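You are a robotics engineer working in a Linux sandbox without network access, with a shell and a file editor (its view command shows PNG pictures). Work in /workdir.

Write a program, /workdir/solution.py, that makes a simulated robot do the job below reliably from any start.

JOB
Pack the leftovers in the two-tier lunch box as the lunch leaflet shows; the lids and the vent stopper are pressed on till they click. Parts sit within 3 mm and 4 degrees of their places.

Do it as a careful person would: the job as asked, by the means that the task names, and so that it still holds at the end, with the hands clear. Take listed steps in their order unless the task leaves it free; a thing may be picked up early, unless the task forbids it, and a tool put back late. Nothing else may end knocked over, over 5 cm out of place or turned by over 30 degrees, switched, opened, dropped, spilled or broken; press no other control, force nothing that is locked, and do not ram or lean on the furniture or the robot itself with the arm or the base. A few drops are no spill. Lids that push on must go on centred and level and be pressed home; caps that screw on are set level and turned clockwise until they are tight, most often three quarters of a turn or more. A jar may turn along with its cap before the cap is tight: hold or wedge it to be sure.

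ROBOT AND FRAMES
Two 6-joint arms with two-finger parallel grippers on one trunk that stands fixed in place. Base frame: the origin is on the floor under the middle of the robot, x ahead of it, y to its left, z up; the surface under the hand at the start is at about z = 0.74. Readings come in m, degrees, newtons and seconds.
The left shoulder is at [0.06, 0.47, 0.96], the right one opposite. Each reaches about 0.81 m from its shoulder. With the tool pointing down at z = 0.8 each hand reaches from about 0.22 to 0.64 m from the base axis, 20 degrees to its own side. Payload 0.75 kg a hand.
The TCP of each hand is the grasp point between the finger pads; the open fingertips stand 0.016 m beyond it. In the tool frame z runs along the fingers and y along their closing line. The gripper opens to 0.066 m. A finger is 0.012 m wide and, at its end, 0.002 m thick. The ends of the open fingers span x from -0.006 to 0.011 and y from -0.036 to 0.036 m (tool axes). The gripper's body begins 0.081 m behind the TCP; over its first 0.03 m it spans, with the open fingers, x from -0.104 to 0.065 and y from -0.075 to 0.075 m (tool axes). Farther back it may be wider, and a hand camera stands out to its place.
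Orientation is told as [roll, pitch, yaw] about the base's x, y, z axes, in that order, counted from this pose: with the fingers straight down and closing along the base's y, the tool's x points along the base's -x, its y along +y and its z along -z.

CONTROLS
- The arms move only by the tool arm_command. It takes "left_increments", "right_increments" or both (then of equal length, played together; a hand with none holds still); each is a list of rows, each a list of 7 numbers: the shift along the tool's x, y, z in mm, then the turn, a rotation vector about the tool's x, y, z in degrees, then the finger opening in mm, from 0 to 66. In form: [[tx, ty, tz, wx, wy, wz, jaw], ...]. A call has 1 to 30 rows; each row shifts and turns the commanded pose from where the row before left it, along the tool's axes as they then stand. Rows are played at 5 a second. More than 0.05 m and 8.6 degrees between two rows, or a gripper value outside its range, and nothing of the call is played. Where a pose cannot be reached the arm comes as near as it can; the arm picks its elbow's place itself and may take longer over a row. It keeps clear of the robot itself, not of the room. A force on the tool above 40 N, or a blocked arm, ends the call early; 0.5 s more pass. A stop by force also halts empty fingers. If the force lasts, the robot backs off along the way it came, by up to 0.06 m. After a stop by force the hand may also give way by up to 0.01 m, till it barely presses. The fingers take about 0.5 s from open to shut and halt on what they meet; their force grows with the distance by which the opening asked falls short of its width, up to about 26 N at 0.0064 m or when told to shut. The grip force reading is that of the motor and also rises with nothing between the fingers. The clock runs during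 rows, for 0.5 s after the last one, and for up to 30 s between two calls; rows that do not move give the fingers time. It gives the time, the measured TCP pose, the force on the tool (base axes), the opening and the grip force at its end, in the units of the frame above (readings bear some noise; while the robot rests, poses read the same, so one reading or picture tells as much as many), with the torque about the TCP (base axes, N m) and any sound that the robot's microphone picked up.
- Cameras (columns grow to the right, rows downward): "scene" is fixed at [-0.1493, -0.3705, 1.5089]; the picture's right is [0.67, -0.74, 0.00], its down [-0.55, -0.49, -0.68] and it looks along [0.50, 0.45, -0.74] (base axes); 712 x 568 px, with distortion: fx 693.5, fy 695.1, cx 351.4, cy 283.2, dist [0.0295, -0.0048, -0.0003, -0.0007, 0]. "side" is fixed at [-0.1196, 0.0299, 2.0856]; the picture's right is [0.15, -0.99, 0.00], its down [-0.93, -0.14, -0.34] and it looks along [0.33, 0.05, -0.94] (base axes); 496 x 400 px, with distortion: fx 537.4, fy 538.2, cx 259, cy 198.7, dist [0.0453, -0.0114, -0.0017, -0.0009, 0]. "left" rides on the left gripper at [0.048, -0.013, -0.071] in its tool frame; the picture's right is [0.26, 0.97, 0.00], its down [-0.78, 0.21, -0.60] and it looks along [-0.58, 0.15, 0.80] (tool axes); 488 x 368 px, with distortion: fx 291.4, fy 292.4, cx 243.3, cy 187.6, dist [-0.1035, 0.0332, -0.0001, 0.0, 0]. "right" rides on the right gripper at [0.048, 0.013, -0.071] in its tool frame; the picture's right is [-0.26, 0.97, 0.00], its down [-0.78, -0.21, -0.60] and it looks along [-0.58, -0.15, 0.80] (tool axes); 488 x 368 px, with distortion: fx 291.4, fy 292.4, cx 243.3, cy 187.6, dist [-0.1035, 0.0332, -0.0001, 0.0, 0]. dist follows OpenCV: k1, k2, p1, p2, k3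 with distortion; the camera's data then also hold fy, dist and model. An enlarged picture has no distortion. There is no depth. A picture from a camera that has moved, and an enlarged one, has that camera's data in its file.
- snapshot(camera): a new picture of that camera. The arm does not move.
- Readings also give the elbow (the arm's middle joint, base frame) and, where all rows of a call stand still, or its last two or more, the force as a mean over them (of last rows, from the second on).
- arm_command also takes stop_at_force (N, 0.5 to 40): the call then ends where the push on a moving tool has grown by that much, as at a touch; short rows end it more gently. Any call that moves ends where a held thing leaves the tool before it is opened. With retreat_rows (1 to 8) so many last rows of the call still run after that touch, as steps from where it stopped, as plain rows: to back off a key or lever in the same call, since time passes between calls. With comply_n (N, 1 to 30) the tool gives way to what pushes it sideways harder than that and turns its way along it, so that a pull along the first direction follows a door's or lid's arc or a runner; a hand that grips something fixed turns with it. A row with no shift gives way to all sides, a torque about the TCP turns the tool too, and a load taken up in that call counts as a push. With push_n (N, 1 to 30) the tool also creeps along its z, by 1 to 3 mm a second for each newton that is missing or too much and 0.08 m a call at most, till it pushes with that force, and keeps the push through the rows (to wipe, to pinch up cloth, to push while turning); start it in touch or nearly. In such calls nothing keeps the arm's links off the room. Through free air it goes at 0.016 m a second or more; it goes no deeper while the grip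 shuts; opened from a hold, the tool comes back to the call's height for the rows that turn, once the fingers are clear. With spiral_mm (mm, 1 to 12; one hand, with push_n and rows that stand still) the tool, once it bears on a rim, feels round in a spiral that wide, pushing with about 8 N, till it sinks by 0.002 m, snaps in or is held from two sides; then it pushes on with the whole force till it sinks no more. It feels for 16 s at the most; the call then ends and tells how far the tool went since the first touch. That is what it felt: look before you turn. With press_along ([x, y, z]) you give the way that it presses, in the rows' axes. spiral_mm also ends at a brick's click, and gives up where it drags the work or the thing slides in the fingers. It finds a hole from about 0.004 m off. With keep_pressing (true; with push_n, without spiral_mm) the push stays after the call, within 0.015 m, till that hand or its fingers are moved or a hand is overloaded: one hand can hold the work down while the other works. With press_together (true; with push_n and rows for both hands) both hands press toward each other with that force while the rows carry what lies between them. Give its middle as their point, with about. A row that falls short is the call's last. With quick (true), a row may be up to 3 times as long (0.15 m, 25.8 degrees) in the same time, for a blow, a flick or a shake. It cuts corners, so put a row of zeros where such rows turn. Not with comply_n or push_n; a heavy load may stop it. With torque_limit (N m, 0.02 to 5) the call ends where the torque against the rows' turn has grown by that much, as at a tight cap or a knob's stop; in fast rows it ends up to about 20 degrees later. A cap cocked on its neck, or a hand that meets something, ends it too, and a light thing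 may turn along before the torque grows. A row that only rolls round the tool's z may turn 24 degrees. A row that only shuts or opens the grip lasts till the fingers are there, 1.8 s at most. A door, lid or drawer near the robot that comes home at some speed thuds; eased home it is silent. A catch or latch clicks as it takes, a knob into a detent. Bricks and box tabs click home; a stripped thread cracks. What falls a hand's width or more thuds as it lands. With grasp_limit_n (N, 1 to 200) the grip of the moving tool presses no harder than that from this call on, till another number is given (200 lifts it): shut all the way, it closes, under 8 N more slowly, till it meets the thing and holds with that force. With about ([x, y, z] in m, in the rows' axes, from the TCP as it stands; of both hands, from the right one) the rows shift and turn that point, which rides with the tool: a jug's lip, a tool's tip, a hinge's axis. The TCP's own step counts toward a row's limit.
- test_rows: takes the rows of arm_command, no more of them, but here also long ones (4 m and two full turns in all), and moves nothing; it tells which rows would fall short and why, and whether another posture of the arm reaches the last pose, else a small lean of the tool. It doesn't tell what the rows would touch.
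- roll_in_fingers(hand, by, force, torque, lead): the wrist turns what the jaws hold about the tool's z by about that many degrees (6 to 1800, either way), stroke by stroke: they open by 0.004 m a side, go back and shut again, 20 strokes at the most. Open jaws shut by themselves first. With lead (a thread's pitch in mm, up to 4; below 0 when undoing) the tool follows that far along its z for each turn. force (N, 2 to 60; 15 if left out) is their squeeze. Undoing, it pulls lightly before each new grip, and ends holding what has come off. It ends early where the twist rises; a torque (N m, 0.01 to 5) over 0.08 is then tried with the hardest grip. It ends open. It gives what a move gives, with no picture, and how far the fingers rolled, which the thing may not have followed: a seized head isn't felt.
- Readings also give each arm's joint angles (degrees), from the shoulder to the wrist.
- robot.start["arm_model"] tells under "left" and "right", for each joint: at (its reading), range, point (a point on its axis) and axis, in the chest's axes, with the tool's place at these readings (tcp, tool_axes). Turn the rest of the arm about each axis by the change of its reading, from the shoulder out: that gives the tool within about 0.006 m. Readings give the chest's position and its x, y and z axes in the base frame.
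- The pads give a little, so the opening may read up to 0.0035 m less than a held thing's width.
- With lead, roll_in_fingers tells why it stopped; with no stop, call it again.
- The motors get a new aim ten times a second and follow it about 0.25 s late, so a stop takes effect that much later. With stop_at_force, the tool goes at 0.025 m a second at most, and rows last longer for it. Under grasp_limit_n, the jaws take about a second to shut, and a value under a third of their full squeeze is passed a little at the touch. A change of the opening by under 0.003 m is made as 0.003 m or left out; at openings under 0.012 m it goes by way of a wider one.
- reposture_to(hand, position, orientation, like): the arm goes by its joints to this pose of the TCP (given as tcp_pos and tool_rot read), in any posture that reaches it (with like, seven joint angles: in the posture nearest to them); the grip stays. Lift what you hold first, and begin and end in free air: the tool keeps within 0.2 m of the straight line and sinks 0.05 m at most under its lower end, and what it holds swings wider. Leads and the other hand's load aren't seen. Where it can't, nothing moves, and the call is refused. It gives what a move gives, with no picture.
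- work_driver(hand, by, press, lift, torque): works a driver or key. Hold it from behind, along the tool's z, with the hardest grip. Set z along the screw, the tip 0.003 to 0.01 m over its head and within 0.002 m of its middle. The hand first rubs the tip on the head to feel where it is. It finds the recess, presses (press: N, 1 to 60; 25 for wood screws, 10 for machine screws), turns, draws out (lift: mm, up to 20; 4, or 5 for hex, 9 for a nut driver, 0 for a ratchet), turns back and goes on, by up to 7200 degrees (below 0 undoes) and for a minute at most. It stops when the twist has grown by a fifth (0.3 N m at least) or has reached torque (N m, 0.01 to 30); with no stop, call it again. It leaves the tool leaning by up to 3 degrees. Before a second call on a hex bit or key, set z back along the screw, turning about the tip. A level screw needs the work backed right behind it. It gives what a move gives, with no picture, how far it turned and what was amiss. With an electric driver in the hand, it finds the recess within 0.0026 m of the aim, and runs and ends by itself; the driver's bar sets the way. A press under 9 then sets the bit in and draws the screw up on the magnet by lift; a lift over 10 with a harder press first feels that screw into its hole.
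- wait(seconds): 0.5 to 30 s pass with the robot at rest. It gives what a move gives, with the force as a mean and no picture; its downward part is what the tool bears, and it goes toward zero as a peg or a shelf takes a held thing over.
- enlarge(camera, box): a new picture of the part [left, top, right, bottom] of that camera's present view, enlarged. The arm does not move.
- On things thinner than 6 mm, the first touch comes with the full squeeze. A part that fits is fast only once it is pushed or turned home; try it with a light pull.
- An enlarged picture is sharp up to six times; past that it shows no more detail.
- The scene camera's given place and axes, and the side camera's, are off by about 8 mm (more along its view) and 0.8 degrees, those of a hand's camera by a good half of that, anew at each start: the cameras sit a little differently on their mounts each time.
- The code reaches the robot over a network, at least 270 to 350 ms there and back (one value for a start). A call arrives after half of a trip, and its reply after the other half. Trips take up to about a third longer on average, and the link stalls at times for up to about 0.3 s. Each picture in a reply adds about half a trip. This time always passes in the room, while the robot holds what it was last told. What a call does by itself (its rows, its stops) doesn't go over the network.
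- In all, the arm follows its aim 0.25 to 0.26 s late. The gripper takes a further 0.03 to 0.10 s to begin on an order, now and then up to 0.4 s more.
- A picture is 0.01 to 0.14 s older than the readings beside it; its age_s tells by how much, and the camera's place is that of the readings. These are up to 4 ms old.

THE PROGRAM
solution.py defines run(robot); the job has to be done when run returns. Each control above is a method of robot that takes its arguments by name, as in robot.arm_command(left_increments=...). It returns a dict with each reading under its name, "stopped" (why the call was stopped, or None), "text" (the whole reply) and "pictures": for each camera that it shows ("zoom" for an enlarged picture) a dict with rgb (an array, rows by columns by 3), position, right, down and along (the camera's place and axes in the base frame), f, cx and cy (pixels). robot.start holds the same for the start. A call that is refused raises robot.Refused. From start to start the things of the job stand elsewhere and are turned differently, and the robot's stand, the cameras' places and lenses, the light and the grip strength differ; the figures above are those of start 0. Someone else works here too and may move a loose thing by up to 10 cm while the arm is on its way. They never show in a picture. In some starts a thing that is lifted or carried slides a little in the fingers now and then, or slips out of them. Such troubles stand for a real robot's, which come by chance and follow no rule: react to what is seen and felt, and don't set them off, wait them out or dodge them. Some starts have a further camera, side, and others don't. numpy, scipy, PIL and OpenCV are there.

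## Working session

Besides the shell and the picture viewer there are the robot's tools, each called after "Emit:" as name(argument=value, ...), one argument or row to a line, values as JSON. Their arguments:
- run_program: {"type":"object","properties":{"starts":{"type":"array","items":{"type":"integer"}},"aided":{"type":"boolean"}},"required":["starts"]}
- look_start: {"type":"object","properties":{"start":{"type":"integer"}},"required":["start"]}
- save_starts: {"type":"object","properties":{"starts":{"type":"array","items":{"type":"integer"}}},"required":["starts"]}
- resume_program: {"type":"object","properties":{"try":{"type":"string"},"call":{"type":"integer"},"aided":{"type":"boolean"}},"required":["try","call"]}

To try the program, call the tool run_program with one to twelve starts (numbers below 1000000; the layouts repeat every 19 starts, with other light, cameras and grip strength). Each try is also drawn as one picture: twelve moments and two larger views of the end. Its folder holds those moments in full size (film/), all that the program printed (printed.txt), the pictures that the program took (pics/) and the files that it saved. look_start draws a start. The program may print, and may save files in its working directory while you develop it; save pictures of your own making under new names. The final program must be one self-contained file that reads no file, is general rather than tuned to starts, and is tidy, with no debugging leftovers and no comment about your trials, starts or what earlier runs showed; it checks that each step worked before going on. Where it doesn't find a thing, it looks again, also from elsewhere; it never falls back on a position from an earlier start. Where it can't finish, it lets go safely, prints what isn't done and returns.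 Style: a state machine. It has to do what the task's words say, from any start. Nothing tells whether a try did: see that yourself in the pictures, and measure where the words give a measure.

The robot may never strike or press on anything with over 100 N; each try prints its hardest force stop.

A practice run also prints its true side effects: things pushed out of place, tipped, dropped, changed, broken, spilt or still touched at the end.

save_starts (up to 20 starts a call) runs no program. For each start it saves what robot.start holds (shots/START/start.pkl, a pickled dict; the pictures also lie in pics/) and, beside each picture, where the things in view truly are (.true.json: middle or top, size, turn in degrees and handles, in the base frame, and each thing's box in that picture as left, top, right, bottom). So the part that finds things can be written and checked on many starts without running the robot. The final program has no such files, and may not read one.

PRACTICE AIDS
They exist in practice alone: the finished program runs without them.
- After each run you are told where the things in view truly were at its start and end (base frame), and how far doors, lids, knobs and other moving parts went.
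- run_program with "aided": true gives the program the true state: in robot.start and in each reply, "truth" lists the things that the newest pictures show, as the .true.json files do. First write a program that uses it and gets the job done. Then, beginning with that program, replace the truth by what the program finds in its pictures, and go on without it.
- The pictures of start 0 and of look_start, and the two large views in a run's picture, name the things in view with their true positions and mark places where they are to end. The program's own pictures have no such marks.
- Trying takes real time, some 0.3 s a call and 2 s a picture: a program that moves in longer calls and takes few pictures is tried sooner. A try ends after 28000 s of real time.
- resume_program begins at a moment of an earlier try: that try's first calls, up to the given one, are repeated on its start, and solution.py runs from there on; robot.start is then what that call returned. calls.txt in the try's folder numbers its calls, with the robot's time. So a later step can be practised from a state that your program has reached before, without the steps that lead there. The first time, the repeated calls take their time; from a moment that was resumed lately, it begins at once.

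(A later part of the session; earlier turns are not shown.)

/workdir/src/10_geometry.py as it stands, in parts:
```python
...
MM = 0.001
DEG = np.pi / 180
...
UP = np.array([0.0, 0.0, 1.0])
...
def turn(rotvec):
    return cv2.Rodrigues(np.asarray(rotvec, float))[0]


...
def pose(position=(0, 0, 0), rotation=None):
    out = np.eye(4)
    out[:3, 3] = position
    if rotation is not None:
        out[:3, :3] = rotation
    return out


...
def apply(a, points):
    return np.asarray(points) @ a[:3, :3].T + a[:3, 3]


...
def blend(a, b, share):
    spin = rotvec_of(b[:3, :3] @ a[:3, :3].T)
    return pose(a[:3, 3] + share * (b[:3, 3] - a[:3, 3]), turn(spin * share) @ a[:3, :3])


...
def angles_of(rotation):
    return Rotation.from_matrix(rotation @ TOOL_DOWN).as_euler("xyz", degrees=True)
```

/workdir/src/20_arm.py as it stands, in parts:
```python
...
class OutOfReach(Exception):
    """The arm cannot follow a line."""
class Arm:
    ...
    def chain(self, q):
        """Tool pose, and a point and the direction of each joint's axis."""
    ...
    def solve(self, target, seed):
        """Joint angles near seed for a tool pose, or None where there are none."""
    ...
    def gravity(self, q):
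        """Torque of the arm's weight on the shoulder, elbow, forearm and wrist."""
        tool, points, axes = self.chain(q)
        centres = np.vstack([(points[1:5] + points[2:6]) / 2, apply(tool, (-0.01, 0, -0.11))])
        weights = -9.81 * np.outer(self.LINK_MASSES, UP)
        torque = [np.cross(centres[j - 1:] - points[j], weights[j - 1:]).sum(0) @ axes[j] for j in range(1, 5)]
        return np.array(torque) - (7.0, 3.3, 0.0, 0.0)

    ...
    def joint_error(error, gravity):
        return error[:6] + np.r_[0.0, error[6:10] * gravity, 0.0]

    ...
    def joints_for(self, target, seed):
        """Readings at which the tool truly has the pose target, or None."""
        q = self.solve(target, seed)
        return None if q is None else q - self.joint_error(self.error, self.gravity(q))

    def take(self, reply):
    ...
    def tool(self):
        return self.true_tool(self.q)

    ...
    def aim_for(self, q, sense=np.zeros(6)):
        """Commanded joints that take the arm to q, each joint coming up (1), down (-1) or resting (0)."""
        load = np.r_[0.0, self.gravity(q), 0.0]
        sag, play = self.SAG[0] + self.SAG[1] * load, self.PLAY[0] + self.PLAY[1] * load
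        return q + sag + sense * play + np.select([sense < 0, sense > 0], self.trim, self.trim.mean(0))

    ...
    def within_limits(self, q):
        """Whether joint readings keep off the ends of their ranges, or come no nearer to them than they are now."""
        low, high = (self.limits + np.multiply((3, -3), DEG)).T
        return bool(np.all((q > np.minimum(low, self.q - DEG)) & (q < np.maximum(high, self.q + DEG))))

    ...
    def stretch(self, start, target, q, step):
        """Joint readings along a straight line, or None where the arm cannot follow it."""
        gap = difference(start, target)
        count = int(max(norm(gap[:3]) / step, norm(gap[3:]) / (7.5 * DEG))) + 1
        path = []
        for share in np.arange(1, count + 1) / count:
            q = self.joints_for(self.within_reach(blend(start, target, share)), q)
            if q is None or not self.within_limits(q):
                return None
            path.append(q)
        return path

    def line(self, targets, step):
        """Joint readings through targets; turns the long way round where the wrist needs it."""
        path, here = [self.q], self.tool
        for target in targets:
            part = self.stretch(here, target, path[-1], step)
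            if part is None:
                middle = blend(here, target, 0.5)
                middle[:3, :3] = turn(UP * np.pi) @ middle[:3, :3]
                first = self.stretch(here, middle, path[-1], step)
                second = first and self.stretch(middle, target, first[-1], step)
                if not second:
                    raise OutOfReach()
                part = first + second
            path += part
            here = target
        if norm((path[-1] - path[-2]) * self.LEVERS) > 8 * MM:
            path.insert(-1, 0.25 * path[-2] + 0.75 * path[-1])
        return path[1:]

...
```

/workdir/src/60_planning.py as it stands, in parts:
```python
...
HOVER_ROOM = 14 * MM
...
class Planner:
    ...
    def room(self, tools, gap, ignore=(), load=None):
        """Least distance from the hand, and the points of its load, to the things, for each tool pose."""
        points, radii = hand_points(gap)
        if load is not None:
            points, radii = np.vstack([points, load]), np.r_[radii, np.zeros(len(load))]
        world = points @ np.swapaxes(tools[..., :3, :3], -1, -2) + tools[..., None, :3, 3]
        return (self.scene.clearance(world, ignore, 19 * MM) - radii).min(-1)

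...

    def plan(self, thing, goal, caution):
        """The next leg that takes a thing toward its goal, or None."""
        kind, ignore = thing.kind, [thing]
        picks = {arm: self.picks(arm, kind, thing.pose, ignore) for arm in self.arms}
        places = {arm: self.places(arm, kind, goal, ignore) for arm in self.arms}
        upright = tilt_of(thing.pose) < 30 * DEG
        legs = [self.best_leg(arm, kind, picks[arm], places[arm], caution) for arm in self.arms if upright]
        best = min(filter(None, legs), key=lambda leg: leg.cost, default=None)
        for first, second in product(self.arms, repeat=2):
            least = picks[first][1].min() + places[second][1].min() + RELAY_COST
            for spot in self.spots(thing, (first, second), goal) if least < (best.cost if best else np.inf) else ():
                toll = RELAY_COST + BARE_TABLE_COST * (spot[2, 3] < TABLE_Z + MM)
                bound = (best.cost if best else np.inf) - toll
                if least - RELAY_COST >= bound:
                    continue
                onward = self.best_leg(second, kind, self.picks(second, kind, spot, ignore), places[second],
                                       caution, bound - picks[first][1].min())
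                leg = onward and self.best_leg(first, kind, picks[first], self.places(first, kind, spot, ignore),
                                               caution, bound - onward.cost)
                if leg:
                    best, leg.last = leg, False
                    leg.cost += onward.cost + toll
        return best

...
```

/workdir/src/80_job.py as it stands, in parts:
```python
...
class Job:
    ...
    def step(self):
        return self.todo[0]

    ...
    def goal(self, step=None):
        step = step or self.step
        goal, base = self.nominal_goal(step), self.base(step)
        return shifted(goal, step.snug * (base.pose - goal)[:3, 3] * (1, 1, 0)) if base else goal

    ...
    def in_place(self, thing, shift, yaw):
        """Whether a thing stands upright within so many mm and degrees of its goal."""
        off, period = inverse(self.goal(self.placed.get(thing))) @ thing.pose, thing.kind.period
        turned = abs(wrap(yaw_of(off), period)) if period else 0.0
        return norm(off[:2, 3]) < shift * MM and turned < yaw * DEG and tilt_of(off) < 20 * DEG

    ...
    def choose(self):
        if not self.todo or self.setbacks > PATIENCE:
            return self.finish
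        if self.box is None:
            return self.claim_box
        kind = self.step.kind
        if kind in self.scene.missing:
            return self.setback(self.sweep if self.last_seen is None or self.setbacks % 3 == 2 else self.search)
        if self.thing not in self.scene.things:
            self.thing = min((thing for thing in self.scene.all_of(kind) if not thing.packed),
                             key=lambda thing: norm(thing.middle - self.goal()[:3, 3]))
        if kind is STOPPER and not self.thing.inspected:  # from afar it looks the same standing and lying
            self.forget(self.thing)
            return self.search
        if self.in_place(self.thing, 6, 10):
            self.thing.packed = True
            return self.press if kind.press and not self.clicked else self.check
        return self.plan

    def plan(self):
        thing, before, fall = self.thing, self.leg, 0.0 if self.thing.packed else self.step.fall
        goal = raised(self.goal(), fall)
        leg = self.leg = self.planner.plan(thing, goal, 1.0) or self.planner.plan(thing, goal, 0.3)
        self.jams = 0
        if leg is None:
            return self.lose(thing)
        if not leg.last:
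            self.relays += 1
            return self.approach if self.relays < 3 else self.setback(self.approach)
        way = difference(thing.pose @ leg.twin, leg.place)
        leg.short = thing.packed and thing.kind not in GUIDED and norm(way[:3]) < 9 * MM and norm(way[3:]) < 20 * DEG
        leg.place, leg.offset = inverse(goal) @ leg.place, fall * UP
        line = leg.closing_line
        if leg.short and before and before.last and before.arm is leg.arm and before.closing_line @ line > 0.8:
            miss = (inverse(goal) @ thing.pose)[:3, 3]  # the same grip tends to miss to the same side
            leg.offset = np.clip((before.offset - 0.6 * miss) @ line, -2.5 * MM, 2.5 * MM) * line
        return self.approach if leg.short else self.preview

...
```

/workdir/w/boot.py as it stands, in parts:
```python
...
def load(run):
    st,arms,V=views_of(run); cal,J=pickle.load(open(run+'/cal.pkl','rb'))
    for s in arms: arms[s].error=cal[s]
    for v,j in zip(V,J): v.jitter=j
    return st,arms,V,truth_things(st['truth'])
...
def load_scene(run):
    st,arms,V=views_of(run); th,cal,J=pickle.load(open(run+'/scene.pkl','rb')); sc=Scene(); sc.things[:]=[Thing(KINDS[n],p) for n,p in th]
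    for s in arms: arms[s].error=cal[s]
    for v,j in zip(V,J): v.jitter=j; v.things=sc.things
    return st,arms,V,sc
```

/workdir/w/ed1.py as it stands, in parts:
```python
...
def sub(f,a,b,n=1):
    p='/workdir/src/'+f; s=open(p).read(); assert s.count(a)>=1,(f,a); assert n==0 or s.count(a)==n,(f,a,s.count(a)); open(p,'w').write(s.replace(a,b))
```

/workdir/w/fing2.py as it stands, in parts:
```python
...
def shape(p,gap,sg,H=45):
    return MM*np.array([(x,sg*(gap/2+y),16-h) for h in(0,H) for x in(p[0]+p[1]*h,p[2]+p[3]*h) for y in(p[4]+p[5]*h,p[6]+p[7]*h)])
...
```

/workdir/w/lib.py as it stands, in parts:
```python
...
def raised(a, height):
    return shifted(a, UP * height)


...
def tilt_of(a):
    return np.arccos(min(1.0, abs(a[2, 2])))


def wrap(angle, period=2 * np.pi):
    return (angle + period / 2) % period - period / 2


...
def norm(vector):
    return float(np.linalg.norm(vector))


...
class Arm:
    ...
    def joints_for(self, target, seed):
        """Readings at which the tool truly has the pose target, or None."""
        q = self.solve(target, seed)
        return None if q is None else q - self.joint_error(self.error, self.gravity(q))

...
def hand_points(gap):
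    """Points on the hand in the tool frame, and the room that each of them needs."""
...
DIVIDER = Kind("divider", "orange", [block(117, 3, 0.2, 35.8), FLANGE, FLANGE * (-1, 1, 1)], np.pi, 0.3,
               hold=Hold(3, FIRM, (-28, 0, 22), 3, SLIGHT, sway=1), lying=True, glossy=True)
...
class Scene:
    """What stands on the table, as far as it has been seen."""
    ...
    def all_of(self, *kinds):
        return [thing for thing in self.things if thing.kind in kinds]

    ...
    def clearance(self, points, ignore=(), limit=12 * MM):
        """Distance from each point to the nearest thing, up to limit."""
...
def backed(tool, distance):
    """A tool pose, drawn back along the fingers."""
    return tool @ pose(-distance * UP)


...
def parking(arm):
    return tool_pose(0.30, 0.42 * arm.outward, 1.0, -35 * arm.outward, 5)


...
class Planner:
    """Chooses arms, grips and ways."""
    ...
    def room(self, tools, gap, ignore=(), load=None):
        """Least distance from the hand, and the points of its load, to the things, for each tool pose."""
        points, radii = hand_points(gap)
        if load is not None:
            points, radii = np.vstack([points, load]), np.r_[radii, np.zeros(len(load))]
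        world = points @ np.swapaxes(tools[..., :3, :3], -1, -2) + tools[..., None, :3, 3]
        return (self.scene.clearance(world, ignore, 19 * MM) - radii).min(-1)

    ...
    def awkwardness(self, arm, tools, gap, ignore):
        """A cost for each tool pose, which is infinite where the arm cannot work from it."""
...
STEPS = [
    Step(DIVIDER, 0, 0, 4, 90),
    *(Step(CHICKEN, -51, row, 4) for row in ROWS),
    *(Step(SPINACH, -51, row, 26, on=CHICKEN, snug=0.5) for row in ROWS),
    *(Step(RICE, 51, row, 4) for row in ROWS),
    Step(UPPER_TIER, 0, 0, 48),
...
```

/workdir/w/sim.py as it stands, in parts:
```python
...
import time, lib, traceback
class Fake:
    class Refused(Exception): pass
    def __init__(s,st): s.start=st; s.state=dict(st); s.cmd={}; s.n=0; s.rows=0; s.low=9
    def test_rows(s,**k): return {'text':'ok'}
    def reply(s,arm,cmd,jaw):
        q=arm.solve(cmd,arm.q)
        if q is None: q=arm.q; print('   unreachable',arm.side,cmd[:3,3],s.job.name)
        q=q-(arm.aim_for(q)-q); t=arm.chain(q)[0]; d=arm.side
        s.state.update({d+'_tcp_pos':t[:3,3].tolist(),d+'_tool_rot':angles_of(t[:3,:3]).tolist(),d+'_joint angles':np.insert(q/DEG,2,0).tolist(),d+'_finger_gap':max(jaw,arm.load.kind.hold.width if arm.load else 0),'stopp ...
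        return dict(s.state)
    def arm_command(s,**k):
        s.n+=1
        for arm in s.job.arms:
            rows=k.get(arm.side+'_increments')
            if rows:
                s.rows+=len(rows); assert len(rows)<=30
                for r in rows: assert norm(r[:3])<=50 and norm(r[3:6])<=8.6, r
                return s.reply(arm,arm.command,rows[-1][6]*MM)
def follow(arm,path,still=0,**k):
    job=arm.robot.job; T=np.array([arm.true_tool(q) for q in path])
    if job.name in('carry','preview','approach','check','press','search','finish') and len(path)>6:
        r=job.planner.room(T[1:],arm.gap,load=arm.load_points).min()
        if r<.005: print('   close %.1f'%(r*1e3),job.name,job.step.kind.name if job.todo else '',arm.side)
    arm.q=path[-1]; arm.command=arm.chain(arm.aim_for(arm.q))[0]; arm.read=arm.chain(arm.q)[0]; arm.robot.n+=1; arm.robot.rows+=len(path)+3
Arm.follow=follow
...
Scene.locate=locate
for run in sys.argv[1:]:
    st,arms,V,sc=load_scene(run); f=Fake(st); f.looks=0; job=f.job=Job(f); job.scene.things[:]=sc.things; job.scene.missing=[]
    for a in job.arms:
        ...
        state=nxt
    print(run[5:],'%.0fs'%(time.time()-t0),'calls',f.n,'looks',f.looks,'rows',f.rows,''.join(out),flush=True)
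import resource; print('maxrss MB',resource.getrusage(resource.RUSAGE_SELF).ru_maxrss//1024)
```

```bash
cd /workdir/w && cat > ed2.py <<'E'
from ed1 import sub
sub('80_job.py','''        thing, before, fall = self.thing, self.leg, 0.0 if self.thing.packed else self.step.fall
''','''        thing, before = self.thing, self.leg
        fall = 0.0 if self.in_place(thing, 9, 20) else self.step.fall
''')
s=open('sim.py').read()
s=s.replace("""    def test_rows(s,**k): return {'text':'ok'}
""","""    def test_rows(s,**k):
        s.tests+=1
        for arm in s.job.arms:
            rows=k.get(arm.side+'_increments')
            if rows:
                T=arm.command
                for r in rows: T=T@pose(np.array(r[:3])*MM,turn(np.array(r[3:6])*DEG))
                return {'text':'%d (row'%len(rows) if selfd(T)<0 else 'ok'}
""").replace("s.low=9","s.low=9; s.tests=0").replace("class Fake:","""PTS=np.array([(x,y,-82) for x in (-9,12) for y in (-42,42)])*MM
def selfd(T):
    W=apply(T,PTS)/MM; dx,dz=W[:,0]-196,W[:,2]-866
    return np.where((dx>0)&(dz>0),np.hypot(dx,dz),np.maximum(dx,dz)).min()-5
class Fake:""").replace("""    arm.q=path[-1]; arm.command""","""    prev=[arm.q,*path][-2]; d=selfd(arm.chain(arm.aim_for(path[-1],np.sign(path[-1]-prev)))[0])
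    if d<1: print('   self %.1f'%d,job.name,job.step.kind.name if job.todo else '',arm.side)
    arm.q=path[-1]; arm.command""").replace("'looks',f.looks,","'looks',f.looks,'tests',f.tests,")
open('sim.py','w').write(s)
E
python3 ed2.py && cd .. && ./build.sh && ls runs | tr '\n' ' ' && ls runs/*/scene.pkl && cat w/par.sh && time w/par.sh w/sim.py runs/013_start{0,2,3,4,7,9,11,12,16,18}
```

```text
002_start3 003_start3 004_start0 005_start0 006_start0 007_start13 007_start5 008_start11 008_start18 008_start2 008_start4 008_start7 008_start9 009_start0 009_start5 010_start0 010_start5 011_start0 011_start5 012_start0 013_start0 013_start11 013_start12 013_start16 013_start18 013_start2 013_start3 013_start4 013_start7 013_start9 014_start0 014_start2 014_start3 015_start2 016_start7 017_start16 017_start7 018_start1 018_start13 018_start17 018_start18 019_start0 019_start10 019_start2 019_start5 019_start6 019_start8 020_start0 021_start0 021_start11 021_start12 021_start13 021_start16 021_start2 021_start3 021_start4 021_start7 021_start9 022_start1 022_start10 022_start12 022_start14 022_start15 022_start17 022_start18 022_start3 022_start6 022_start8 023_start11 023_start13 023_start14 023_start15 023_start17 023_start18 023_start3 023_start5 023_start8 023_start9 runs/013_start0/scene.pkl
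runs/013_start11/scene.pkl
runs/013_start12/scene.pkl
runs/013_start16/scene.pkl
runs/013_start18/scene.pkl
runs/013_start2/scene.pkl
runs/013_start3/scene.pkl
runs/013_start4/scene.pkl
runs/013_start7/scene.pkl
runs/013_start9/scene.pkl
runs/018_start1/scene.pkl
runs/018_start13/scene.pkl
runs/018_start17/scene.pkl
runs/018_start18/scene.pkl
#!/bin/bash
# par.sh script args... : runs script on the args split over two processes
export OMP_NUM_THREADS=1 OPENBLAS_NUM_THREADS=1; s=$1; shift; A=("$@"); n=$(( (${#A[@]}+1)/2 ))
python3 $s ${A[@]:0:$n} > w/o1 2>&1 & python3 $s ${A[@]:$n} > w/o2 2>&1; wait; cat w/o1 w/o2
   close 2.3 press lid left
   close 2.3 press lid left
   OutOfReach press vent stopper ['press', 'close_in', 'travel', 'way']
   OutOfReach press vent stopper ['press', 'close_in', 'travel', 'way']
   OutOfReach press vent stopper ['press', 'close_in', 'travel', 'way']
   OutOfReach press vent stopper ['press', 'close_in', 'travel', 'way']
   OutOfReach press vent stopper ['press', 'close_in', 'travel', 'way']
   OutOfReach press vent stopper ['press', 'close_in', 'travel', 'way']
   OutOfReach press vent stopper ['press', 'close_in', 'travel', 'way']
   OutOfReach press vent stopper ['press', 'close_in', 'travel', 'way']
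   OutOfReach press vent stopper ['press', 'close_in', 'travel', 'way']
The lunch box is packed.
013_start0 165s calls 1248 looks 215 tests 238 rows 7589 l0/0°div r8/17°>l3/14°chi r7/17°>l2/17°chi l0/7°spi l2/21°spi r3/0°>l0/0°ric r3/0°>l0/0°ric l0/0°upp l0/0°div r3/0°>l0/0°sau r3/0°>l0/0°sau r4/10°>l0/0°pot clo r4/10°>l0/0°pot clo r4/10°>l0/0°flu r5/10°>l0/0°flu r3/0°>l0/0°plu r3/0°>l0/0°plu l0/0°lid r4/10°>l0/0°ven 
   OutOfReach carry divider ['carry', 'close_in', 'travel', 'way']
   OutOfReach carry divider ['carry', 'close_in', 'travel', 'way']
   OutOfReach carry divider ['carry', 'close_in', 'travel', 'way']
Traceback (most recent call last):
  File "/workdir/w/sim.py", line 57, in <module>
    try: nxt=state()
             ~~~~~^^
  File "/workdir/w/lib.py", line 1869, in set_down
    free = self.lower(tool, SHORT_LIFT if self.leg.short else (self.over_destination() - tool)[2, 3] - 9 * MM)
  File "/workdir/w/lib.py", line 1648, in lower
    arm.settle(raised(tool, entry), 0.5 * MM)
    ~~~~~~~~~~^^^^^^^^^^^^^^^^^^^^^^^^^^^^^^^
  File "/workdir/w/lib.py", line 351, in settle
    self.follow([goal], still=0.6 * tolerance)
    ~~~~~~~~~~~^^^^^^^^^^^^^^^^^^^^^^^^^^^^^^^
  File "/workdir/w/sim.py", line 33, in follow
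    job=arm.robot.job; T=np.array([arm.true_tool(q) for q in path])
                                   ~~~~~~~~~~~~~^^^
  File "/workdir/w/lib.py", line 203, in true_tool
    return self.chain(q + self.joint_error(self.error, self.gravity(q)))[0]
                                                       ~~~~~~~~~~~~^^^
  File "/workdir/w/lib.py", line 192, in gravity
    tool, points, axes = self.chain(q)
                         ~~~~~~~~~~^^^
  File "/workdir/w/lib.py", line 170, in chain
    spin = turn(self.axes[i] * (q[i] - self.zero[i]))
                                ~^^^
TypeError: 'NoneType' object is not subscriptable
   close 2.3 press lid left
   close 2.3 press lid left
   OutOfReach press vent stopper ['press', 'close_in', 'travel', 'way']
   OutOfReach press vent stopper ['press', 'close_in', 'travel', 'way']
The lunch box is packed.
013_start9 153s calls 1178 looks 207 tests 267 rows 7305 l0/0°div l7/26°chi r8/17°>l3/17°chi l1/12°spi r4/0°>l1/12°spi r4/0°>l1/12°ric r4/0°>l1/12°ric l0/0°upp l0/0°div l2/20°sau r4/0°>l1/10°sau r2/20°pot clo r4/0°>l1/10°pot clo r4/0°>l1/10°flu r5/0°>l1/10°flu r4/0°>l1/10°plu r4/0°>l1/10°plu l0/0°lid r4/10°>l1/10°ven 
   close 2.3 press lid left
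   close 2.4 press lid left
The lunch box is packed.
013_start11 101s calls 1176 looks 207 tests 42 rows 7511 l0/0°div l4/20°chi r7/0°>l4/20°chi l4/21°spi r5/0°>l2/12°spi r5/0°>l2/20°ric r5/0°>l2/12°ric l0/0°upp l0/0°div r5/0°>l2/20°sau r5/0°>l2/20°sau r7/0°>l1/10°pot clo r6/0°>l0/0°pot clo r6/10°>l2/20°flu r7/20°>l2/10°flu r6/28°plu r4/20°plu l1/10°lid r5/0°>l2/20°ven 
   OutOfReach preview lid ['preview', 'close_in', 'travel', 'way']
   OutOfReach preview lid ['preview', 'close_in', 'travel', 'way']
   OutOfReach preview lid ['preview', 'close_in', 'travel', 'way']
   OutOfReach preview lid ['preview', 'close_in', 'travel', 'way']
   OutOfReach preview lid ['preview', 'close_in', 'travel', 'way']
   OutOfReach preview lid ['preview', 'close_in', 'travel', 'way']
   OutOfReach preview lid ['preview', 'close_in', 'travel', 'way']
   close 2.3 press lid right
   close 2.3 press lid right
Traceback (most recent call last):
  File "/workdir/w/sim.py", line 57, in <module>
    try: nxt=state()
             ~~~~~^^
  File "/workdir/w/lib.py", line 1869, in set_down
    free = self.lower(tool, SHORT_LIFT if self.leg.short else (self.over_destination() - tool)[2, 3] - 9 * MM)
  File "/workdir/w/lib.py", line 1648, in lower
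    arm.settle(raised(tool, entry), 0.5 * MM)
    ~~~~~~~~~~^^^^^^^^^^^^^^^^^^^^^^^^^^^^^^^
  File "/workdir/w/lib.py", line 351, in settle
    self.follow([goal], still=0.6 * tolerance)
    ~~~~~~~~~~~^^^^^^^^^^^^^^^^^^^^^^^^^^^^^^^
  File "/workdir/w/sim.py", line 33, in follow
    job=arm.robot.job; T=np.array([arm.true_tool(q) for q in path])
                                   ~~~~~~~~~~~~~^^^
  File "/workdir/w/lib.py", line 203, in true_tool
    return self.chain(q + self.joint_error(self.error, self.gravity(q)))[0]
                                                       ~~~~~~~~~~~~^^^
  File "/workdir/w/lib.py", line 192, in gravity
    tool, points, axes = self.chain(q)
                         ~~~~~~~~~~^^^
  File "/workdir/w/lib.py", line 170, in chain
    spin = turn(self.axes[i] * (q[i] - self.zero[i]))
                                ~^^^
TypeError: 'NoneType' object is not subscriptable
real	5m22.708s
user	9m48.549s
sys	0m3.700s
```

```bash
cd /workdir && python3 - <<'E'
s=open('w/sim.py').read()
s=s.replace("""for run in sys.argv[1:]:
""","""_way=Planner.way
def way(pl,arm,target):
    try: return _way(pl,arm,target)
    except OutOfReach:
        pickle.dump(([(t.kind.name,t.pose,t.packed) for t in pl.scene.things],arm.side,arm.q,arm.error,target,arm.load and (arm.load.kind.name,arm.held)),open('w/way_%s.pkl'%run[5:],'wb'))
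        print('   way',arm.side,np.round(arm.tool[:3,3]*1e3),np.round(angles_of(arm.tool[:3,:3])),'->',np.round(target[:3,3]*1e3),np.round(angles_of(target[:3,:3])))
        raise
Planner.way=way
import os,pickle
if os.environ.get('KINDS'): STEPS[:]=[s for s in STEPS if s.kind.name[:3] in os.environ['KINDS']]
for run in sys.argv[1:]:
""")
open('w/sim.py','w').write(s)
E
(KINDS=upp,lid,ven OMP_NUM_THREADS=1 timeout 200 python3 w/sim.py runs/013_start0 runs/013_start12 2>&1 | head -40) & (KINDS=div OMP_NUM_THREADS=1 timeout 200 python3 w/sim.py runs/013_start2 2>&1 | head -20); wait
```

```text
Not done: divider
013_start2 4s calls 102 looks 38 tests 2 rows 886 l0/0°div NONENONENONENONENONENONENONENONENONENONENONE
maxrss MB 174
   close 2.3 press lid left
   close 2.3 press lid left
   way left [ 349.  145. 1045.] [ -0. -10. -47.] -> [ 379.  113. 1165.] [  0.   4. -47.]
   OutOfReach press vent stopper ['press', 'close_in', 'travel', 'way', 'way']
   way left [ 331.  165. 1199.] [ -0. -10. -47.] -> [ 379.  113. 1165.] [  0.   4. -47.]
   OutOfReach press vent stopper ['press', 'close_in', 'travel', 'way', 'way']
   way left [ 331.  165. 1199.] [ -0. -10. -47.] -> [ 385.  126. 1165.] [ 0.  4. -2.]
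   OutOfReach press vent stopper ['press', 'close_in', 'travel', 'way', 'way']
The lunch box is packed.
013_start0 15s calls 203 looks 35 tests 21 rows 1178 l0/0°upp l0/0°lid r5/0°>l2/10°ven 
   close 2.3 press lid left
   close 2.3 press lid left
Traceback (most recent call last):
  File "/workdir/w/sim.py", line 67, in <module>
    try: nxt=state()
             ~~~~~^^
  File "/workdir/w/lib.py", line 1869, in set_down
    free = self.lower(tool, SHORT_LIFT if self.leg.short else (self.over_destination() - tool)[2, 3] - 9 * MM)
  File "/workdir/w/lib.py", line 1648, in lower
    arm.settle(raised(tool, entry), 0.5 * MM)
    ~~~~~~~~~~^^^^^^^^^^^^^^^^^^^^^^^^^^^^^^^
  File "/workdir/w/lib.py", line 351, in settle
    self.follow([goal], still=0.6 * tolerance)
    ~~~~~~~~~~~^^^^^^^^^^^^^^^^^^^^^^^^^^^^^^^
  File "/workdir/w/sim.py", line 33, in follow
    job=arm.robot.job; T=np.array([arm.true_tool(q) for q in path])
                                   ~~~~~~~~~~~~~^^^
  File "/workdir/w/lib.py", line 203, in true_tool
    return self.chain(q + self.joint_error(self.error, self.gravity(q)))[0]
                                                       ~~~~~~~~~~~~^^^
  File "/workdir/w/lib.py", line 192, in gravity
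    tool, points, axes = self.chain(q)
                         ~~~~~~~~~~^^^
  File "/workdir/w/lib.py", line 170, in chain
    spin = turn(self.axes[i] * (q[i] - self.zero[i]))
                                ~^^^
TypeError: 'NoneType' object is not subscriptable
```

```bash
cd /workdir/w && cat > ed2.py <<'E'
from ed1 import sub
sub('60_planning.py','ignore, 19 * MM) - radii','ignore, HOVER_ROOM + 7 * MM) - radii')
E
python3 ed2.py; cd ..; ./build.sh
(KINDS=upp,lid,ven OMP_NUM_THREADS=1 timeout 200 python3 w/sim.py runs/013_start0 runs/013_start12 2>&1 | head -40) & (KINDS=div OMP_NUM_THREADS=1 timeout 200 python3 w/sim.py runs/013_start2 2>&1 | head -20); wait
```

```text
Not done: divider
013_start2 4s calls 93 looks 38 tests 2 rows 808 l0/0°div NONENONENONENONENONENONENONENONENONENONENONE
maxrss MB 174
The lunch box is packed.
013_start0 14s calls 147 looks 35 tests 21 rows 703 l0/0°upp l0/0°lid r5/0°>l2/10°ven 
The lunch box is packed.
013_start12 4s calls 127 looks 31 tests 8 rows 711 l0/0°upp l1/10°lid r2/10°ven 
maxrss MB 262
```

```bash
cd /workdir && cat > w/t64.py <<'E'
from boot import *
import lib
st,arms,V,sc=load_scene('runs/013_start2')
for a in arms.values(): a.q=a.joints_for(parking(a),a.q)
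pl=Planner(sc,list(arms.values()))
d=[t for t in sc.all_of(DIVIDER) if tilt_of(t.pose)>1][0]; print(d.pose)
G=np.array(DIVIDER.hold.grips); tools=d.pose@np.array(DIVIDER.twins)[None]@G[:,None]
gap=.015
pts,rad=hand_points(gap)
for g in range(len(G)):
  for t in range(tools.shape[1]):
    T=tools[g,t]; lean=np.arccos(-T[2,2])/DEG
    if lean>56: continue
    out=[]
    for X in (T,backed(T,.05),raised(T,.025)):
        c=sc.clearance(apply(X,pts),[d],.021)-rad; i=c.argmin()
        who=min((o for o in sc.things if o is not d),key=lambda o:Scene.clearance(type('S',(),{'things':[o]})(),apply(X,pts[i:i+1]),(),.021)[0])
        out.append('%.1f %s %s'%(c[i]*1e3,np.round(pts[i]*1e3),who.kind.name))
    print(g,t,'lean %.0f'%lean,np.round(T[:3,3]*1e3),out,[np.round(pl.awkwardness(a,T[None],gap,[d]),1) for a in arms.values()])
E
python3 w/t64.py
```

```text
[[-0.19 -0.    0.98  0.52]
 [ 0.98 -0.    0.19  0.51]
 [ 0.    1.    0.    0.75]
 [ 0.    0.    0.    1.  ]]
5 0 lean 52 [538. 570. 770.] ['15.0 [-102.  -73.  -83.] deck', '15.0 [-102.  -73.  -83.] deck', '15.0 [-102.  -73.  -83.] deck'] [array([inf]), array([inf])]
5 3 lean 52 [532. 448. 770.] ['-7.1 [ 54. -13. -83.] upper tier', '-6.6 [ 60.  -8. -64.] upper tier', '-7.0 [ 53. -16. -64.] upper tier'] [array([inf]), array([inf])]
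6 1 lean 52 [565. 454. 763.] ['-7.8 [-102.  -73.  -83.] deck', '15.0 [-102.  -73.  -83.] deck', '15.0 [-102.  -73.  -83.] deck'] [array([inf]), array([inf])]
6 2 lean 52 [505. 564. 763.] ['-7.8 [-102.  -73.  -83.] deck', '4.6 [-102.   73. -125.] divider', '1.8 [-102.   39.  -83.] mat'] [array([inf]), array([inf])]
7 0 lean 38 [534. 569. 771.] ['15.0 [-102.  -73.  -83.] deck', '15.0 [-102.  -73.  -83.] deck', '15.0 [-102.  -73.  -83.] deck'] [array([inf]), array([inf])]
7 3 lean 38 [535. 449. 771.] ['-7.1 [ 63. -13. -83.] upper tier', '11.1 [ 14. -19.  -7.] upper tier', '4.8 [ 60. -16. -64.] upper tier'] [array([inf]), array([inf])]
8 1 lean 38 [562. 454. 766.] ['15.0 [-102.  -73.  -83.] deck', '15.0 [-102.  -73.  -83.] deck', '15.0 [-102.  -73.  -83.] deck'] [array([inf]), array([inf])]
8 2 lean 38 [507. 564. 766.] ['11.3 [-102.   39.  -83.] mat', '15.0 [-102.  -73.  -83.] deck', '15.0 [-102.  -73.  -83.] deck'] [array([inf]), array([inf])]
```

```bash
cd /workdir && cat >> w/t64.py <<'E'
arm=arms['left']
for g,t in ((5,0),(7,0),(8,1),(8,2)):
    T=tools[g,t]; wrist=T[:3,3]-arm.WRIST*T[:3,2]-arm.shoulder
    print(g,t,norm(wrist),wrap(np.arctan2(-T[0,1],T[1,1])-np.arctan2(wrist[1],wrist[0]))/DEG,pl.room(T[None],gap,[d]),angles_of(T[:3,:3]),arm.shoulder)
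E
python3 w/t64.py | tail -4; diff <(cat src_ctx9/*.py) w/lib.py | grep -n "awkward\|roll" ; git -C /workdir log --oneline 2>/dev/null | head -3; grep -n "lean" src_ctx9/30_shapes.py src_ctx7/30_shapes.py
```

```text
5 0 0.6489230855572353 179.15249752555422 [0.02] [  -0.    -52.   -169.31] [0.06 0.47 0.96]
7 0 0.6083507770707485 179.09960657279012 [0.02] [   0.    -38.   -169.31] [0.06 0.47 0.96]
8 1 0.6244739990924367 10.093104289488913 [0.02] [-0.   38.   10.69] [0.06 0.47 0.96]
8 2 0.3356056042019917 178.3602599405898 [0.01] [  -0.     38.   -169.31] [0.06 0.47 0.96]
117:<         return tools, self.awkwardness(arm, tools, gap, ignore)
119:>         return tools, self.awkwardness(arm, tools, gap, ignore) + np.array(kind.hold.tolls)[:, None]
src_ctx9/30_shapes.py:186:# What lies on its side is stood up with the tool leaning one way before and the other way after.
src_ctx9/30_shapes.py:187:for lean in (38 * DEG, 52 * DEG):
src_ctx9/30_shapes.py:189:        STOPPER.hold.add((0, 0, 13), 3, tool_rotation(0.0, side * lean), 8.5)
src_ctx9/30_shapes.py:190:        DIVIDER.hold.add((59.4, side * (2.9 + 5.2 * np.cos(lean)), 22), 0, tool_rotation(np.pi / 2, side * lean))
src_ctx7/30_shapes.py:176:# What lies on its side is stood up with the tool leaning one way before and the other way after.
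src_ctx7/30_shapes.py:177:for lean in (38 * DEG, 52 * DEG):
src_ctx7/30_shapes.py:179:        STOPPER.hold.add((0, 0, 13), 3, tool_rotation(0.0, side * lean), 8.5)
src_ctx7/30_shapes.py:180:        DIVIDER.hold.add((59.4, side * (2.9 + 5.2 * np.cos(lean)), 22), 0, tool_rotation(np.pi / 2, side * lean))
```

```bash
cd /workdir/w && cat > ed2.py <<'E'
from ed1 import sub
sub('20_arm.py','''        """Readings at which the tool truly has the pose target, or None."""
        q = self.solve(target, seed)
        return None if q is None else q - self.joint_error(self.error, self.gravity(q))
''','''        """Readings at which the tool truly has the pose target."""
        q = self.solve(target, seed)
        if q is None:
            raise OutOfReach()
        return q - self.joint_error(self.error, self.gravity(q))
''')
sub('20_arm.py','''        """Joint readings along a straight line, or None where the arm cannot follow it."""
''','''        """Joint readings along a straight line."""
''')
sub('20_arm.py','''            if q is None or not self.within_limits(q):
                return None
''','''            if not self.within_limits(q):
                raise OutOfReach()
''')
sub('20_arm.py','''            part = self.stretch(here, target, path[-1], step)
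            if part is None:
                middle = blend(here, target, 0.5)
                middle[:3, :3] = turn(UP * np.pi) @ middle[:3, :3]
                first = self.stretch(here, middle, path[-1], step)
                second = first and self.stretch(middle, target, first[-1], step)
                if not second:
                    raise OutOfReach()
                part = first + second
            path += part
''','''            try:
                path += self.stretch(here, target, path[-1], step)
            except OutOfReach:
                middle = blend(here, target, 0.5)
                middle[:3, :3] = turn(UP * np.pi) @ middle[:3, :3]
                path += self.stretch(here, middle, path[-1], step)
                path += self.stretch(middle, target, path[-1], step)
''')
sub('80_job.py','''                             key=lambda thing: norm(thing.middle - self.goal()[:3, 3]))
''','''                             key=lambda thing: self.planner.trouble(thing, self.goal()))
''')
sub('60_planning.py','''    def plan(self, thing, goal, caution):''','''    def trouble(self, thing, goal):
        """A rough cost for choosing between like things: a near and upright one comes first."""
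        return norm(thing.middle - goal[:3, 3]) + 0.2 * tilt_of(thing.pose) + self.whim * self.dice.random()

    def plan(self, thing, goal, caution):''')
E
python3 ed2.py; cd ..; ./build.sh; grep -n "joints_for" src/*.py; time w/par.sh w/sim.py runs/013_start{0,2,3,4,7,9,11,12,16,18} runs/018_start{1,13,17,18}
```

```text
src/20_arm.py:118:    def joints_for(self, target, seed):
src/20_arm.py:213:            q = self.joints_for(self.within_reach(blend(start, target, share)), q)
src/20_arm.py:247:        goal = self.joints_for(target, self.q)
src/20_arm.py:262:        q = self.joints_for(target, self.q)
src/80_job.py:406:            arm.push(arm.joints_for(raised(tool, (arm.tool - tool)[2, 3]), arm.q), [force - 2, force, force])
Still running in the background as job /tmp/bash_jobs.1000/ec45469882c8 (pid 11878).
```

```bash
cd /workdir; cat /tmp/bash_jobs.1000/ec45469882c8/rc 2>/dev/null; cat /tmp/bash_jobs.1000/ec45469882c8/stdout | tail -30; echo ---; cat w/o1 w/o2; ps aux | grep sim.py | head
```

```text
0
The lunch box is packed.
013_start0 170s calls 885 looks 215 tests 239 rows 4616 l0/0°div r8/17°>l3/14°chi r7/17°>l2/17°chi l0/7°spi l2/21°spi r3/0°>l0/0°ric r3/0°>l0/0°ric l0/0°upp l0/0°div r3/0°>l0/0°sau r3/0°>l0/0°sau r4/10°>l0/0°pot clo r4/10°>l0/0°pot clo r4/10°>l0/0°flu r5/10°>l0/0°flu r3/0°>l0/0°plu r3/0°>l0/0°plu l0/0°lid r4/10°>l0/0°ven 
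The lunch box is packed.
013_start2 116s calls 793 looks 195 tests 138 rows 4469 l0/0°div r8/14°>l4/17°chi r8/14°>l3/20°chi l1/12°spi r4/0°>l1/12°spi r3/12°ric r1/0°ric l0/0°upp l13/38°>l0/0°div r4/0°>l1/10°sau r4/0°>l1/10°sau r5/0°>l2/0°pot clo r5/0°>l2/0°pot clo r4/20°flu r1/10°flu r3/10°plu r1/10°plu l0/0°lid r4/20°ven 
The lunch box is packed.
013_start3 115s calls 864 looks 211 tests 47 rows 4491 l0/0°div l3/17°chi r6/0°>l2/17°chi l1/7°spi l3/21°spi r3/0°>l0/0°ric r3/0°>l0/0°ric l0/0°upp l0/0°div r4/10°>l0/0°sau r3/0°>l0/0°sau r3/0°>l0/0°pot clo r3/0°>l0/0°pot clo r7/20°>l0/0°flu r11/36°>l0/0°flu r3/0°>l0/0°plu r3/0°>l0/0°plu l0/0°lid r3/0°>l0/0°ven 
The lunch box is packed.
013_start4 88s calls 772 looks 191 tests 113 rows 4107 l0/0°div r8/14°>l3/20°chi r8/14°>l4/20°chi l1/12°spi r4/0°>l1/12°spi r2/12°ric r1/0°ric l0/0°upp l0/0°div r4/0°>l1/10°sau r4/0°>l1/10°sau r4/0°>l1/10°pot clo r4/0°>l1/10°pot clo r3/10°flu r4/20°flu r2/10°plu r1/10°plu l0/0°lid r3/20°ven 
The lunch box is packed.
013_start7 86s calls 738 looks 187 tests 29 rows 3564 l0/0°div l3/17°chi l4/20°chi l0/7°spi l0/7°spi l2/12°ric r3/0°>l0/0°ric l0/0°upp l0/0°div l0/0°sau l2/10°sau r3/0°>l0/0°pot clo r3/0°>l0/0°pot clo l5/20°flu l5/28°flu r4/10°>l0/0°plu r3/0°>l0/0°plu l0/0°lid r3/0°>l0/0°ven 
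The lunch box is packed.
013_start9 153s calls 847 looks 207 tests 267 rows 4494 l0/0°div l7/26°chi r8/17°>l3/17°chi l1/12°spi r4/0°>l1/12°spi r4/0°>l1/12°ric r4/0°>l1/12°ric l0/0°upp l0/0°div l2/20°sau r4/0°>l1/10°sau r2/20°pot clo r4/0°>l1/10°pot clo r4/0°>l1/10°flu r5/0°>l1/10°flu r4/0°>l1/10°plu r4/0°>l1/10°plu l0/0°lid r4/10°>l1/10°ven 
The lunch box is packed.
013_start11 101s calls 845 looks 207 tests 42 rows 4697 l0/0°div l4/20°chi r7/0°>l4/20°chi l4/21°spi r5/0°>l2/12°spi r5/0°>l2/20°ric r5/0°>l2/12°ric l0/0°upp l0/0°div r5/0°>l2/20°sau r5/0°>l2/20°sau r7/0°>l1/10°pot clo r6/0°>l0/0°pot clo r6/10°>l2/20°flu r7/20°>l2/10°flu r6/28°plu r4/20°plu l1/10°lid r5/0°>l2/20°ven 
maxrss MB 428
The lunch box is packed.
013_start12 71s calls 660 looks 167 tests 57 rows 4026 l0/0°div r3/20°chi r9/17°>r3/20°chi r1/7°spi r1/7°spi r1/7°ric r2/20°ric l0/0°upp l0/0°div r0/0°sau r1/10°sau r0/0°pot clo r1/10°pot clo r1/10°flu r3/20°flu r1/10°plu r4/20°plu l1/10°lid r2/10°ven 
The lunch box is packed.
013_start16 121s calls 824 looks 203 tests 64 rows 4274 l0/0°div l2/17°chi r5/0°>l2/14°chi l0/7°spi l1/12°spi r3/0°>l0/0°ric r3/0°>l0/0°ric l0/0°upp l0/0°div l1/10°sau l3/20°sau r3/0°>l0/0°pot clo r3/0°>l0/0°pot clo r4/10°>l0/0°flu r7/28°>l0/0°flu r3/0°>l0/0°plu r3/0°>l0/0°plu l0/0°lid r3/0°>l0/0°ven 
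The lunch box is packed.
013_start18 56s calls 661 looks 167 tests 57 rows 3961 l0/0°div r4/20°chi r6/0°>r3/14°chi r0/7°spi r1/7°spi r1/12°ric r3/20°ric l0/0°upp l0/0°div r0/0°sau r1/10°sau r0/0°pot clo r1/10°pot clo r1/10°flu r3/20°flu r2/10°plu r5/20°plu l0/0°lid r2/10°ven 
The lunch box is packed.
018_start1 106s calls 776 looks 191 tests 104 rows 4383 l0/0°div r9/20°>l3/17°chi r8/17°>l3/17°chi l1/12°spi r4/0°>l1/12°spi r2/12°ric r1/0°ric l0/0°upp l0/0°div r4/0°>l1/10°sau r4/0°>l1/10°sau r12/0°>l3/0°pot clo r12/0°>l3/0°pot clo r3/10°flu r1/10°flu r2/10°plu r1/10°plu l0/0°lid r4/20°ven 
The lunch box is packed.
018_start13 148s calls 886 looks 215 tests 304 rows 4558 l0/0°div r7/14°>l2/14°chi r7/14°>l2/17°chi l0/7°spi l3/21°spi r3/0°>l0/0°ric r3/0°>l0/0°ric l0/0°upp l0/0°div r3/0°>l0/0°sau r3/0°>l0/0°sau r4/10°>l0/0°pot clo r4/10°>l0/0°pot clo r4/10°>l0/0°flu r6/20°>l0/0°flu r3/0°>l0/0°plu r3/0°>l0/0°plu l0/0°lid r4/10°>l0/0°ven 
The lunch box is packed.
018_start17 154s calls 886 looks 215 tests 259 rows 4721 l0/0°div r7/14°>l3/14°chi r7/14°>l2/17°chi l0/7°spi l2/21°spi r3/0°>l0/0°ric r3/0°>l0/0°ric l0/0°upp l0/0°div r3/0°>l0/0°sau r3/0°>l0/0°sau r3/0°>l0/0°pot clo r3/0°>l0/0°pot clo r4/10°>l0/0°flu r4/10°>l0/0°flu r3/0°>l0/0°plu r3/0°>l0/0°plu l0/0°lid r3/0°>l0/0°ven 
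The lunch box is packed.
018_start18 55s calls 661 looks 167 tests 56 rows 3959 l0/0°div r4/20°chi r6/0°>r3/14°chi r0/7°spi r1/7°spi r1/12°ric r3/20°ric l0/0°upp l0/0°div r0/0°sau r1/10°sau r0/0°pot clo r1/10°pot clo r1/10°flu r3/20°flu r2/10°plu r5/20°plu l0/0°lid r2/10°ven 
maxrss MB 523
---
The lunch box is packed.
013_start0 170s calls 885 looks 215 tests 239 rows 4616 l0/0°div r8/17°>l3/14°chi r7/17°>l2/17°chi l0/7°spi l2/21°spi r3/0°>l0/0°ric r3/0°>l0/0°ric l0/0°upp l0/0°div r3/0°>l0/0°sau r3/0°>l0/0°sau r4/10°>l0/0°pot clo r4/10°>l0/0°pot clo r4/10°>l0/0°flu r5/10°>l0/0°flu r3/0°>l0/0°plu r3/0°>l0/0°plu l0/0°lid r4/10°>l0/0°ven 
The lunch box is packed.
013_start2 116s calls 793 looks 195 tests 138 rows 4469 l0/0°div r8/14°>l4/17°chi r8/14°>l3/20°chi l1/12°spi r4/0°>l1/12°spi r3/12°ric r1/0°ric l0/0°upp l13/38°>l0/0°div r4/0°>l1/10°sau r4/0°>l1/10°sau r5/0°>l2/0°pot clo r5/0°>l2/0°pot clo r4/20°flu r1/10°flu r3/10°plu r1/10°plu l0/0°lid r4/20°ven 
The lunch box is packed.
013_start3 115s calls 864 looks 211 tests 47 rows 4491 l0/0°div l3/17°chi r6/0°>l2/17°chi l1/7°spi l3/21°spi r3/0°>l0/0°ric r3/0°>l0/0°ric l0/0°upp l0/0°div r4/10°>l0/0°sau r3/0°>l0/0°sau r3/0°>l0/0°pot clo r3/0°>l0/0°pot clo r7/20°>l0/0°flu r11/36°>l0/0°flu r3/0°>l0/0°plu r3/0°>l0/0°plu l0/0°lid r3/0°>l0/0°ven 
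The lunch box is packed.
013_start4 88s calls 772 looks 191 tests 113 rows 4107 l0/0°div r8/14°>l3/20°chi r8/14°>l4/20°chi l1/12°spi r4/0°>l1/12°spi r2/12°ric r1/0°ric l0/0°upp l0/0°div r4/0°>l1/10°sau r4/0°>l1/10°sau r4/0°>l1/10°pot clo r4/0°>l1/10°pot clo r3/10°flu r4/20°flu r2/10°plu r1/10°plu l0/0°lid r3/20°ven 
The lunch box is packed.
013_start7 86s calls 738 looks 187 tests 29 rows 3564 l0/0°div l3/17°chi l4/20°chi l0/7°spi l0/7°spi l2/12°ric r3/0°>l0/0°ric l0/0°upp l0/0°div l0/0°sau l2/10°sau r3/0°>l0/0°pot clo r3/0°>l0/0°pot clo l5/20°flu l5/28°flu r4/10°>l0/0°plu r3/0°>l0/0°plu l0/0°lid r3/0°>l0/0°ven 
The lunch box is packed.
013_start9 153s calls 847 looks 207 tests 267 rows 4494 l0/0°div l7/26°chi r8/17°>l3/17°chi l1/12°spi r4/0°>l1/12°spi r4/0°>l1/12°ric r4/0°>l1/12°ric l0/0°upp l0/0°div l2/20°sau r4/0°>l1/10°sau r2/20°pot clo r4/0°>l1/10°pot clo r4/0°>l1/10°flu r5/0°>l1/10°flu r4/0°>l1/10°plu r4/0°>l1/10°plu l0/0°lid r4/10°>l1/10°ven 
The lunch box is packed.
013_start11 101s calls 845 looks 207 tests 42 rows 4697 l0/0°div l4/20°chi r7/0°>l4/20°chi l4/21°spi r5/0°>l2/12°spi r5/0°>l2/20°ric r5/0°>l2/12°ric l0/0°upp l0/0°div r5/0°>l2/20°sau r5/0°>l2/20°sau r7/0°>l1/10°pot clo r6/0°>l0/0°pot clo r6/10°>l2/20°flu r7/20°>l2/10°flu r6/28°plu r4/20°plu l1/10°lid r5/0°>l2/20°ven 
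maxrss MB 428
The lunch box is packed.
013_start12 71s calls 660 looks 167 tests 57 rows 4026 l0/0°div r3/20°chi r9/17°>r3/20°chi r1/7°spi r1/7°spi r1/7°ric r2/20°ric l0/0°upp l0/0°div r0/0°sau r1/10°sau r0/0°pot clo r1/10°pot clo r1/10°flu r3/20°flu r1/10°plu r4/20°plu l1/10°lid r2/10°ven 
The lunch box is packed.
013_start16 121s calls 824 looks 203 tests 64 rows 4274 l0/0°div l2/17°chi r5/0°>l2/14°chi l0/7°spi l1/12°spi r3/0°>l0/0°ric r3/0°>l0/0°ric l0/0°upp l0/0°div l1/10°sau l3/20°sau r3/0°>l0/0°pot clo r3/0°>l0/0°pot clo r4/10°>l0/0°flu r7/28°>l0/0°flu r3/0°>l0/0°plu r3/0°>l0/0°plu l0/0°lid r3/0°>l0/0°ven 
The lunch box is packed.
013_start18 56s calls 661 looks 167 tests 57 rows 3961 l0/0°div r4/20°chi r6/0°>r3/14°chi r0/7°spi r1/7°spi r1/12°ric r3/20°ric l0/0°upp l0/0°div r0/0°sau r1/10°sau r0/0°pot clo r1/10°pot clo r1/10°flu r3/20°flu r2/10°plu r5/20°plu l0/0°lid r2/10°ven 
The lunch box is packed.
018_start1 106s calls 776 looks 191 tests 104 rows 4383 l0/0°div r9/20°>l3/17°chi r8/17°>l3/17°chi l1/12°spi r4/0°>l1/12°spi r2/12°ric r1/0°ric l0/0°upp l0/0°div r4/0°>l1/10°sau r4/0°>l1/10°sau r12/0°>l3/0°pot clo r12/0°>l3/0°pot clo r3/10°flu r1/10°flu r2/10°plu r1/10°plu l0/0°lid r4/20°ven 
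The lunch box is packed.
018_start13 148s calls 886 looks 215 tests 304 rows 4558 l0/0°div r7/14°>l2/14°chi r7/14°>l2/17°chi l0/7°spi l3/21°spi r3/0°>l0/0°ric r3/0°>l0/0°ric l0/0°upp l0/0°div r3/0°>l0/0°sau r3/0°>l0/0°sau r4/10°>l0/0°pot clo r4/10°>l0/0°pot clo r4/10°>l0/0°flu r6/20°>l0/0°flu r3/0°>l0/0°plu r3/0°>l0/0°plu l0/0°lid r4/10°>l0/0°ven 
The lunch box is packed.
018_start17 154s calls 886 looks 215 tests 259 rows 4721 l0/0°div r7/14°>l3/14°chi r7/14°>l2/17°chi l0/7°spi l2/21°spi r3/0°>l0/0°ric r3/0°>l0/0°ric l0/0°upp l0/0°div r3/0°>l0/0°sau r3/0°>l0/0°sau r3/0°>l0/0°pot clo r3/0°>l0/0°pot clo r4/10°>l0/0°flu r4/10°>l0/0°flu r3/0°>l0/0°plu r3/0°>l0/0°plu l0/0°lid r3/0°>l0/0°ven 
The lunch box is packed.
018_start18 55s calls 661 looks 167 tests 56 rows 3959 l0/0°div r4/20°chi r6/0°>r3/14°chi r0/7°spi r1/7°spi r1/12°ric r3/20°ric l0/0°upp l0/0°div r0/0°sau r1/10°sau r0/0°pot clo r1/10°pot clo r1/10°flu r3/20°flu r2/10°plu r5/20°plu l0/0°lid r2/10°ven 
maxrss MB 523
agent    12013  0.0  0.0   4320  2640 ?        S    01:42   0:00 grep sim.py
```

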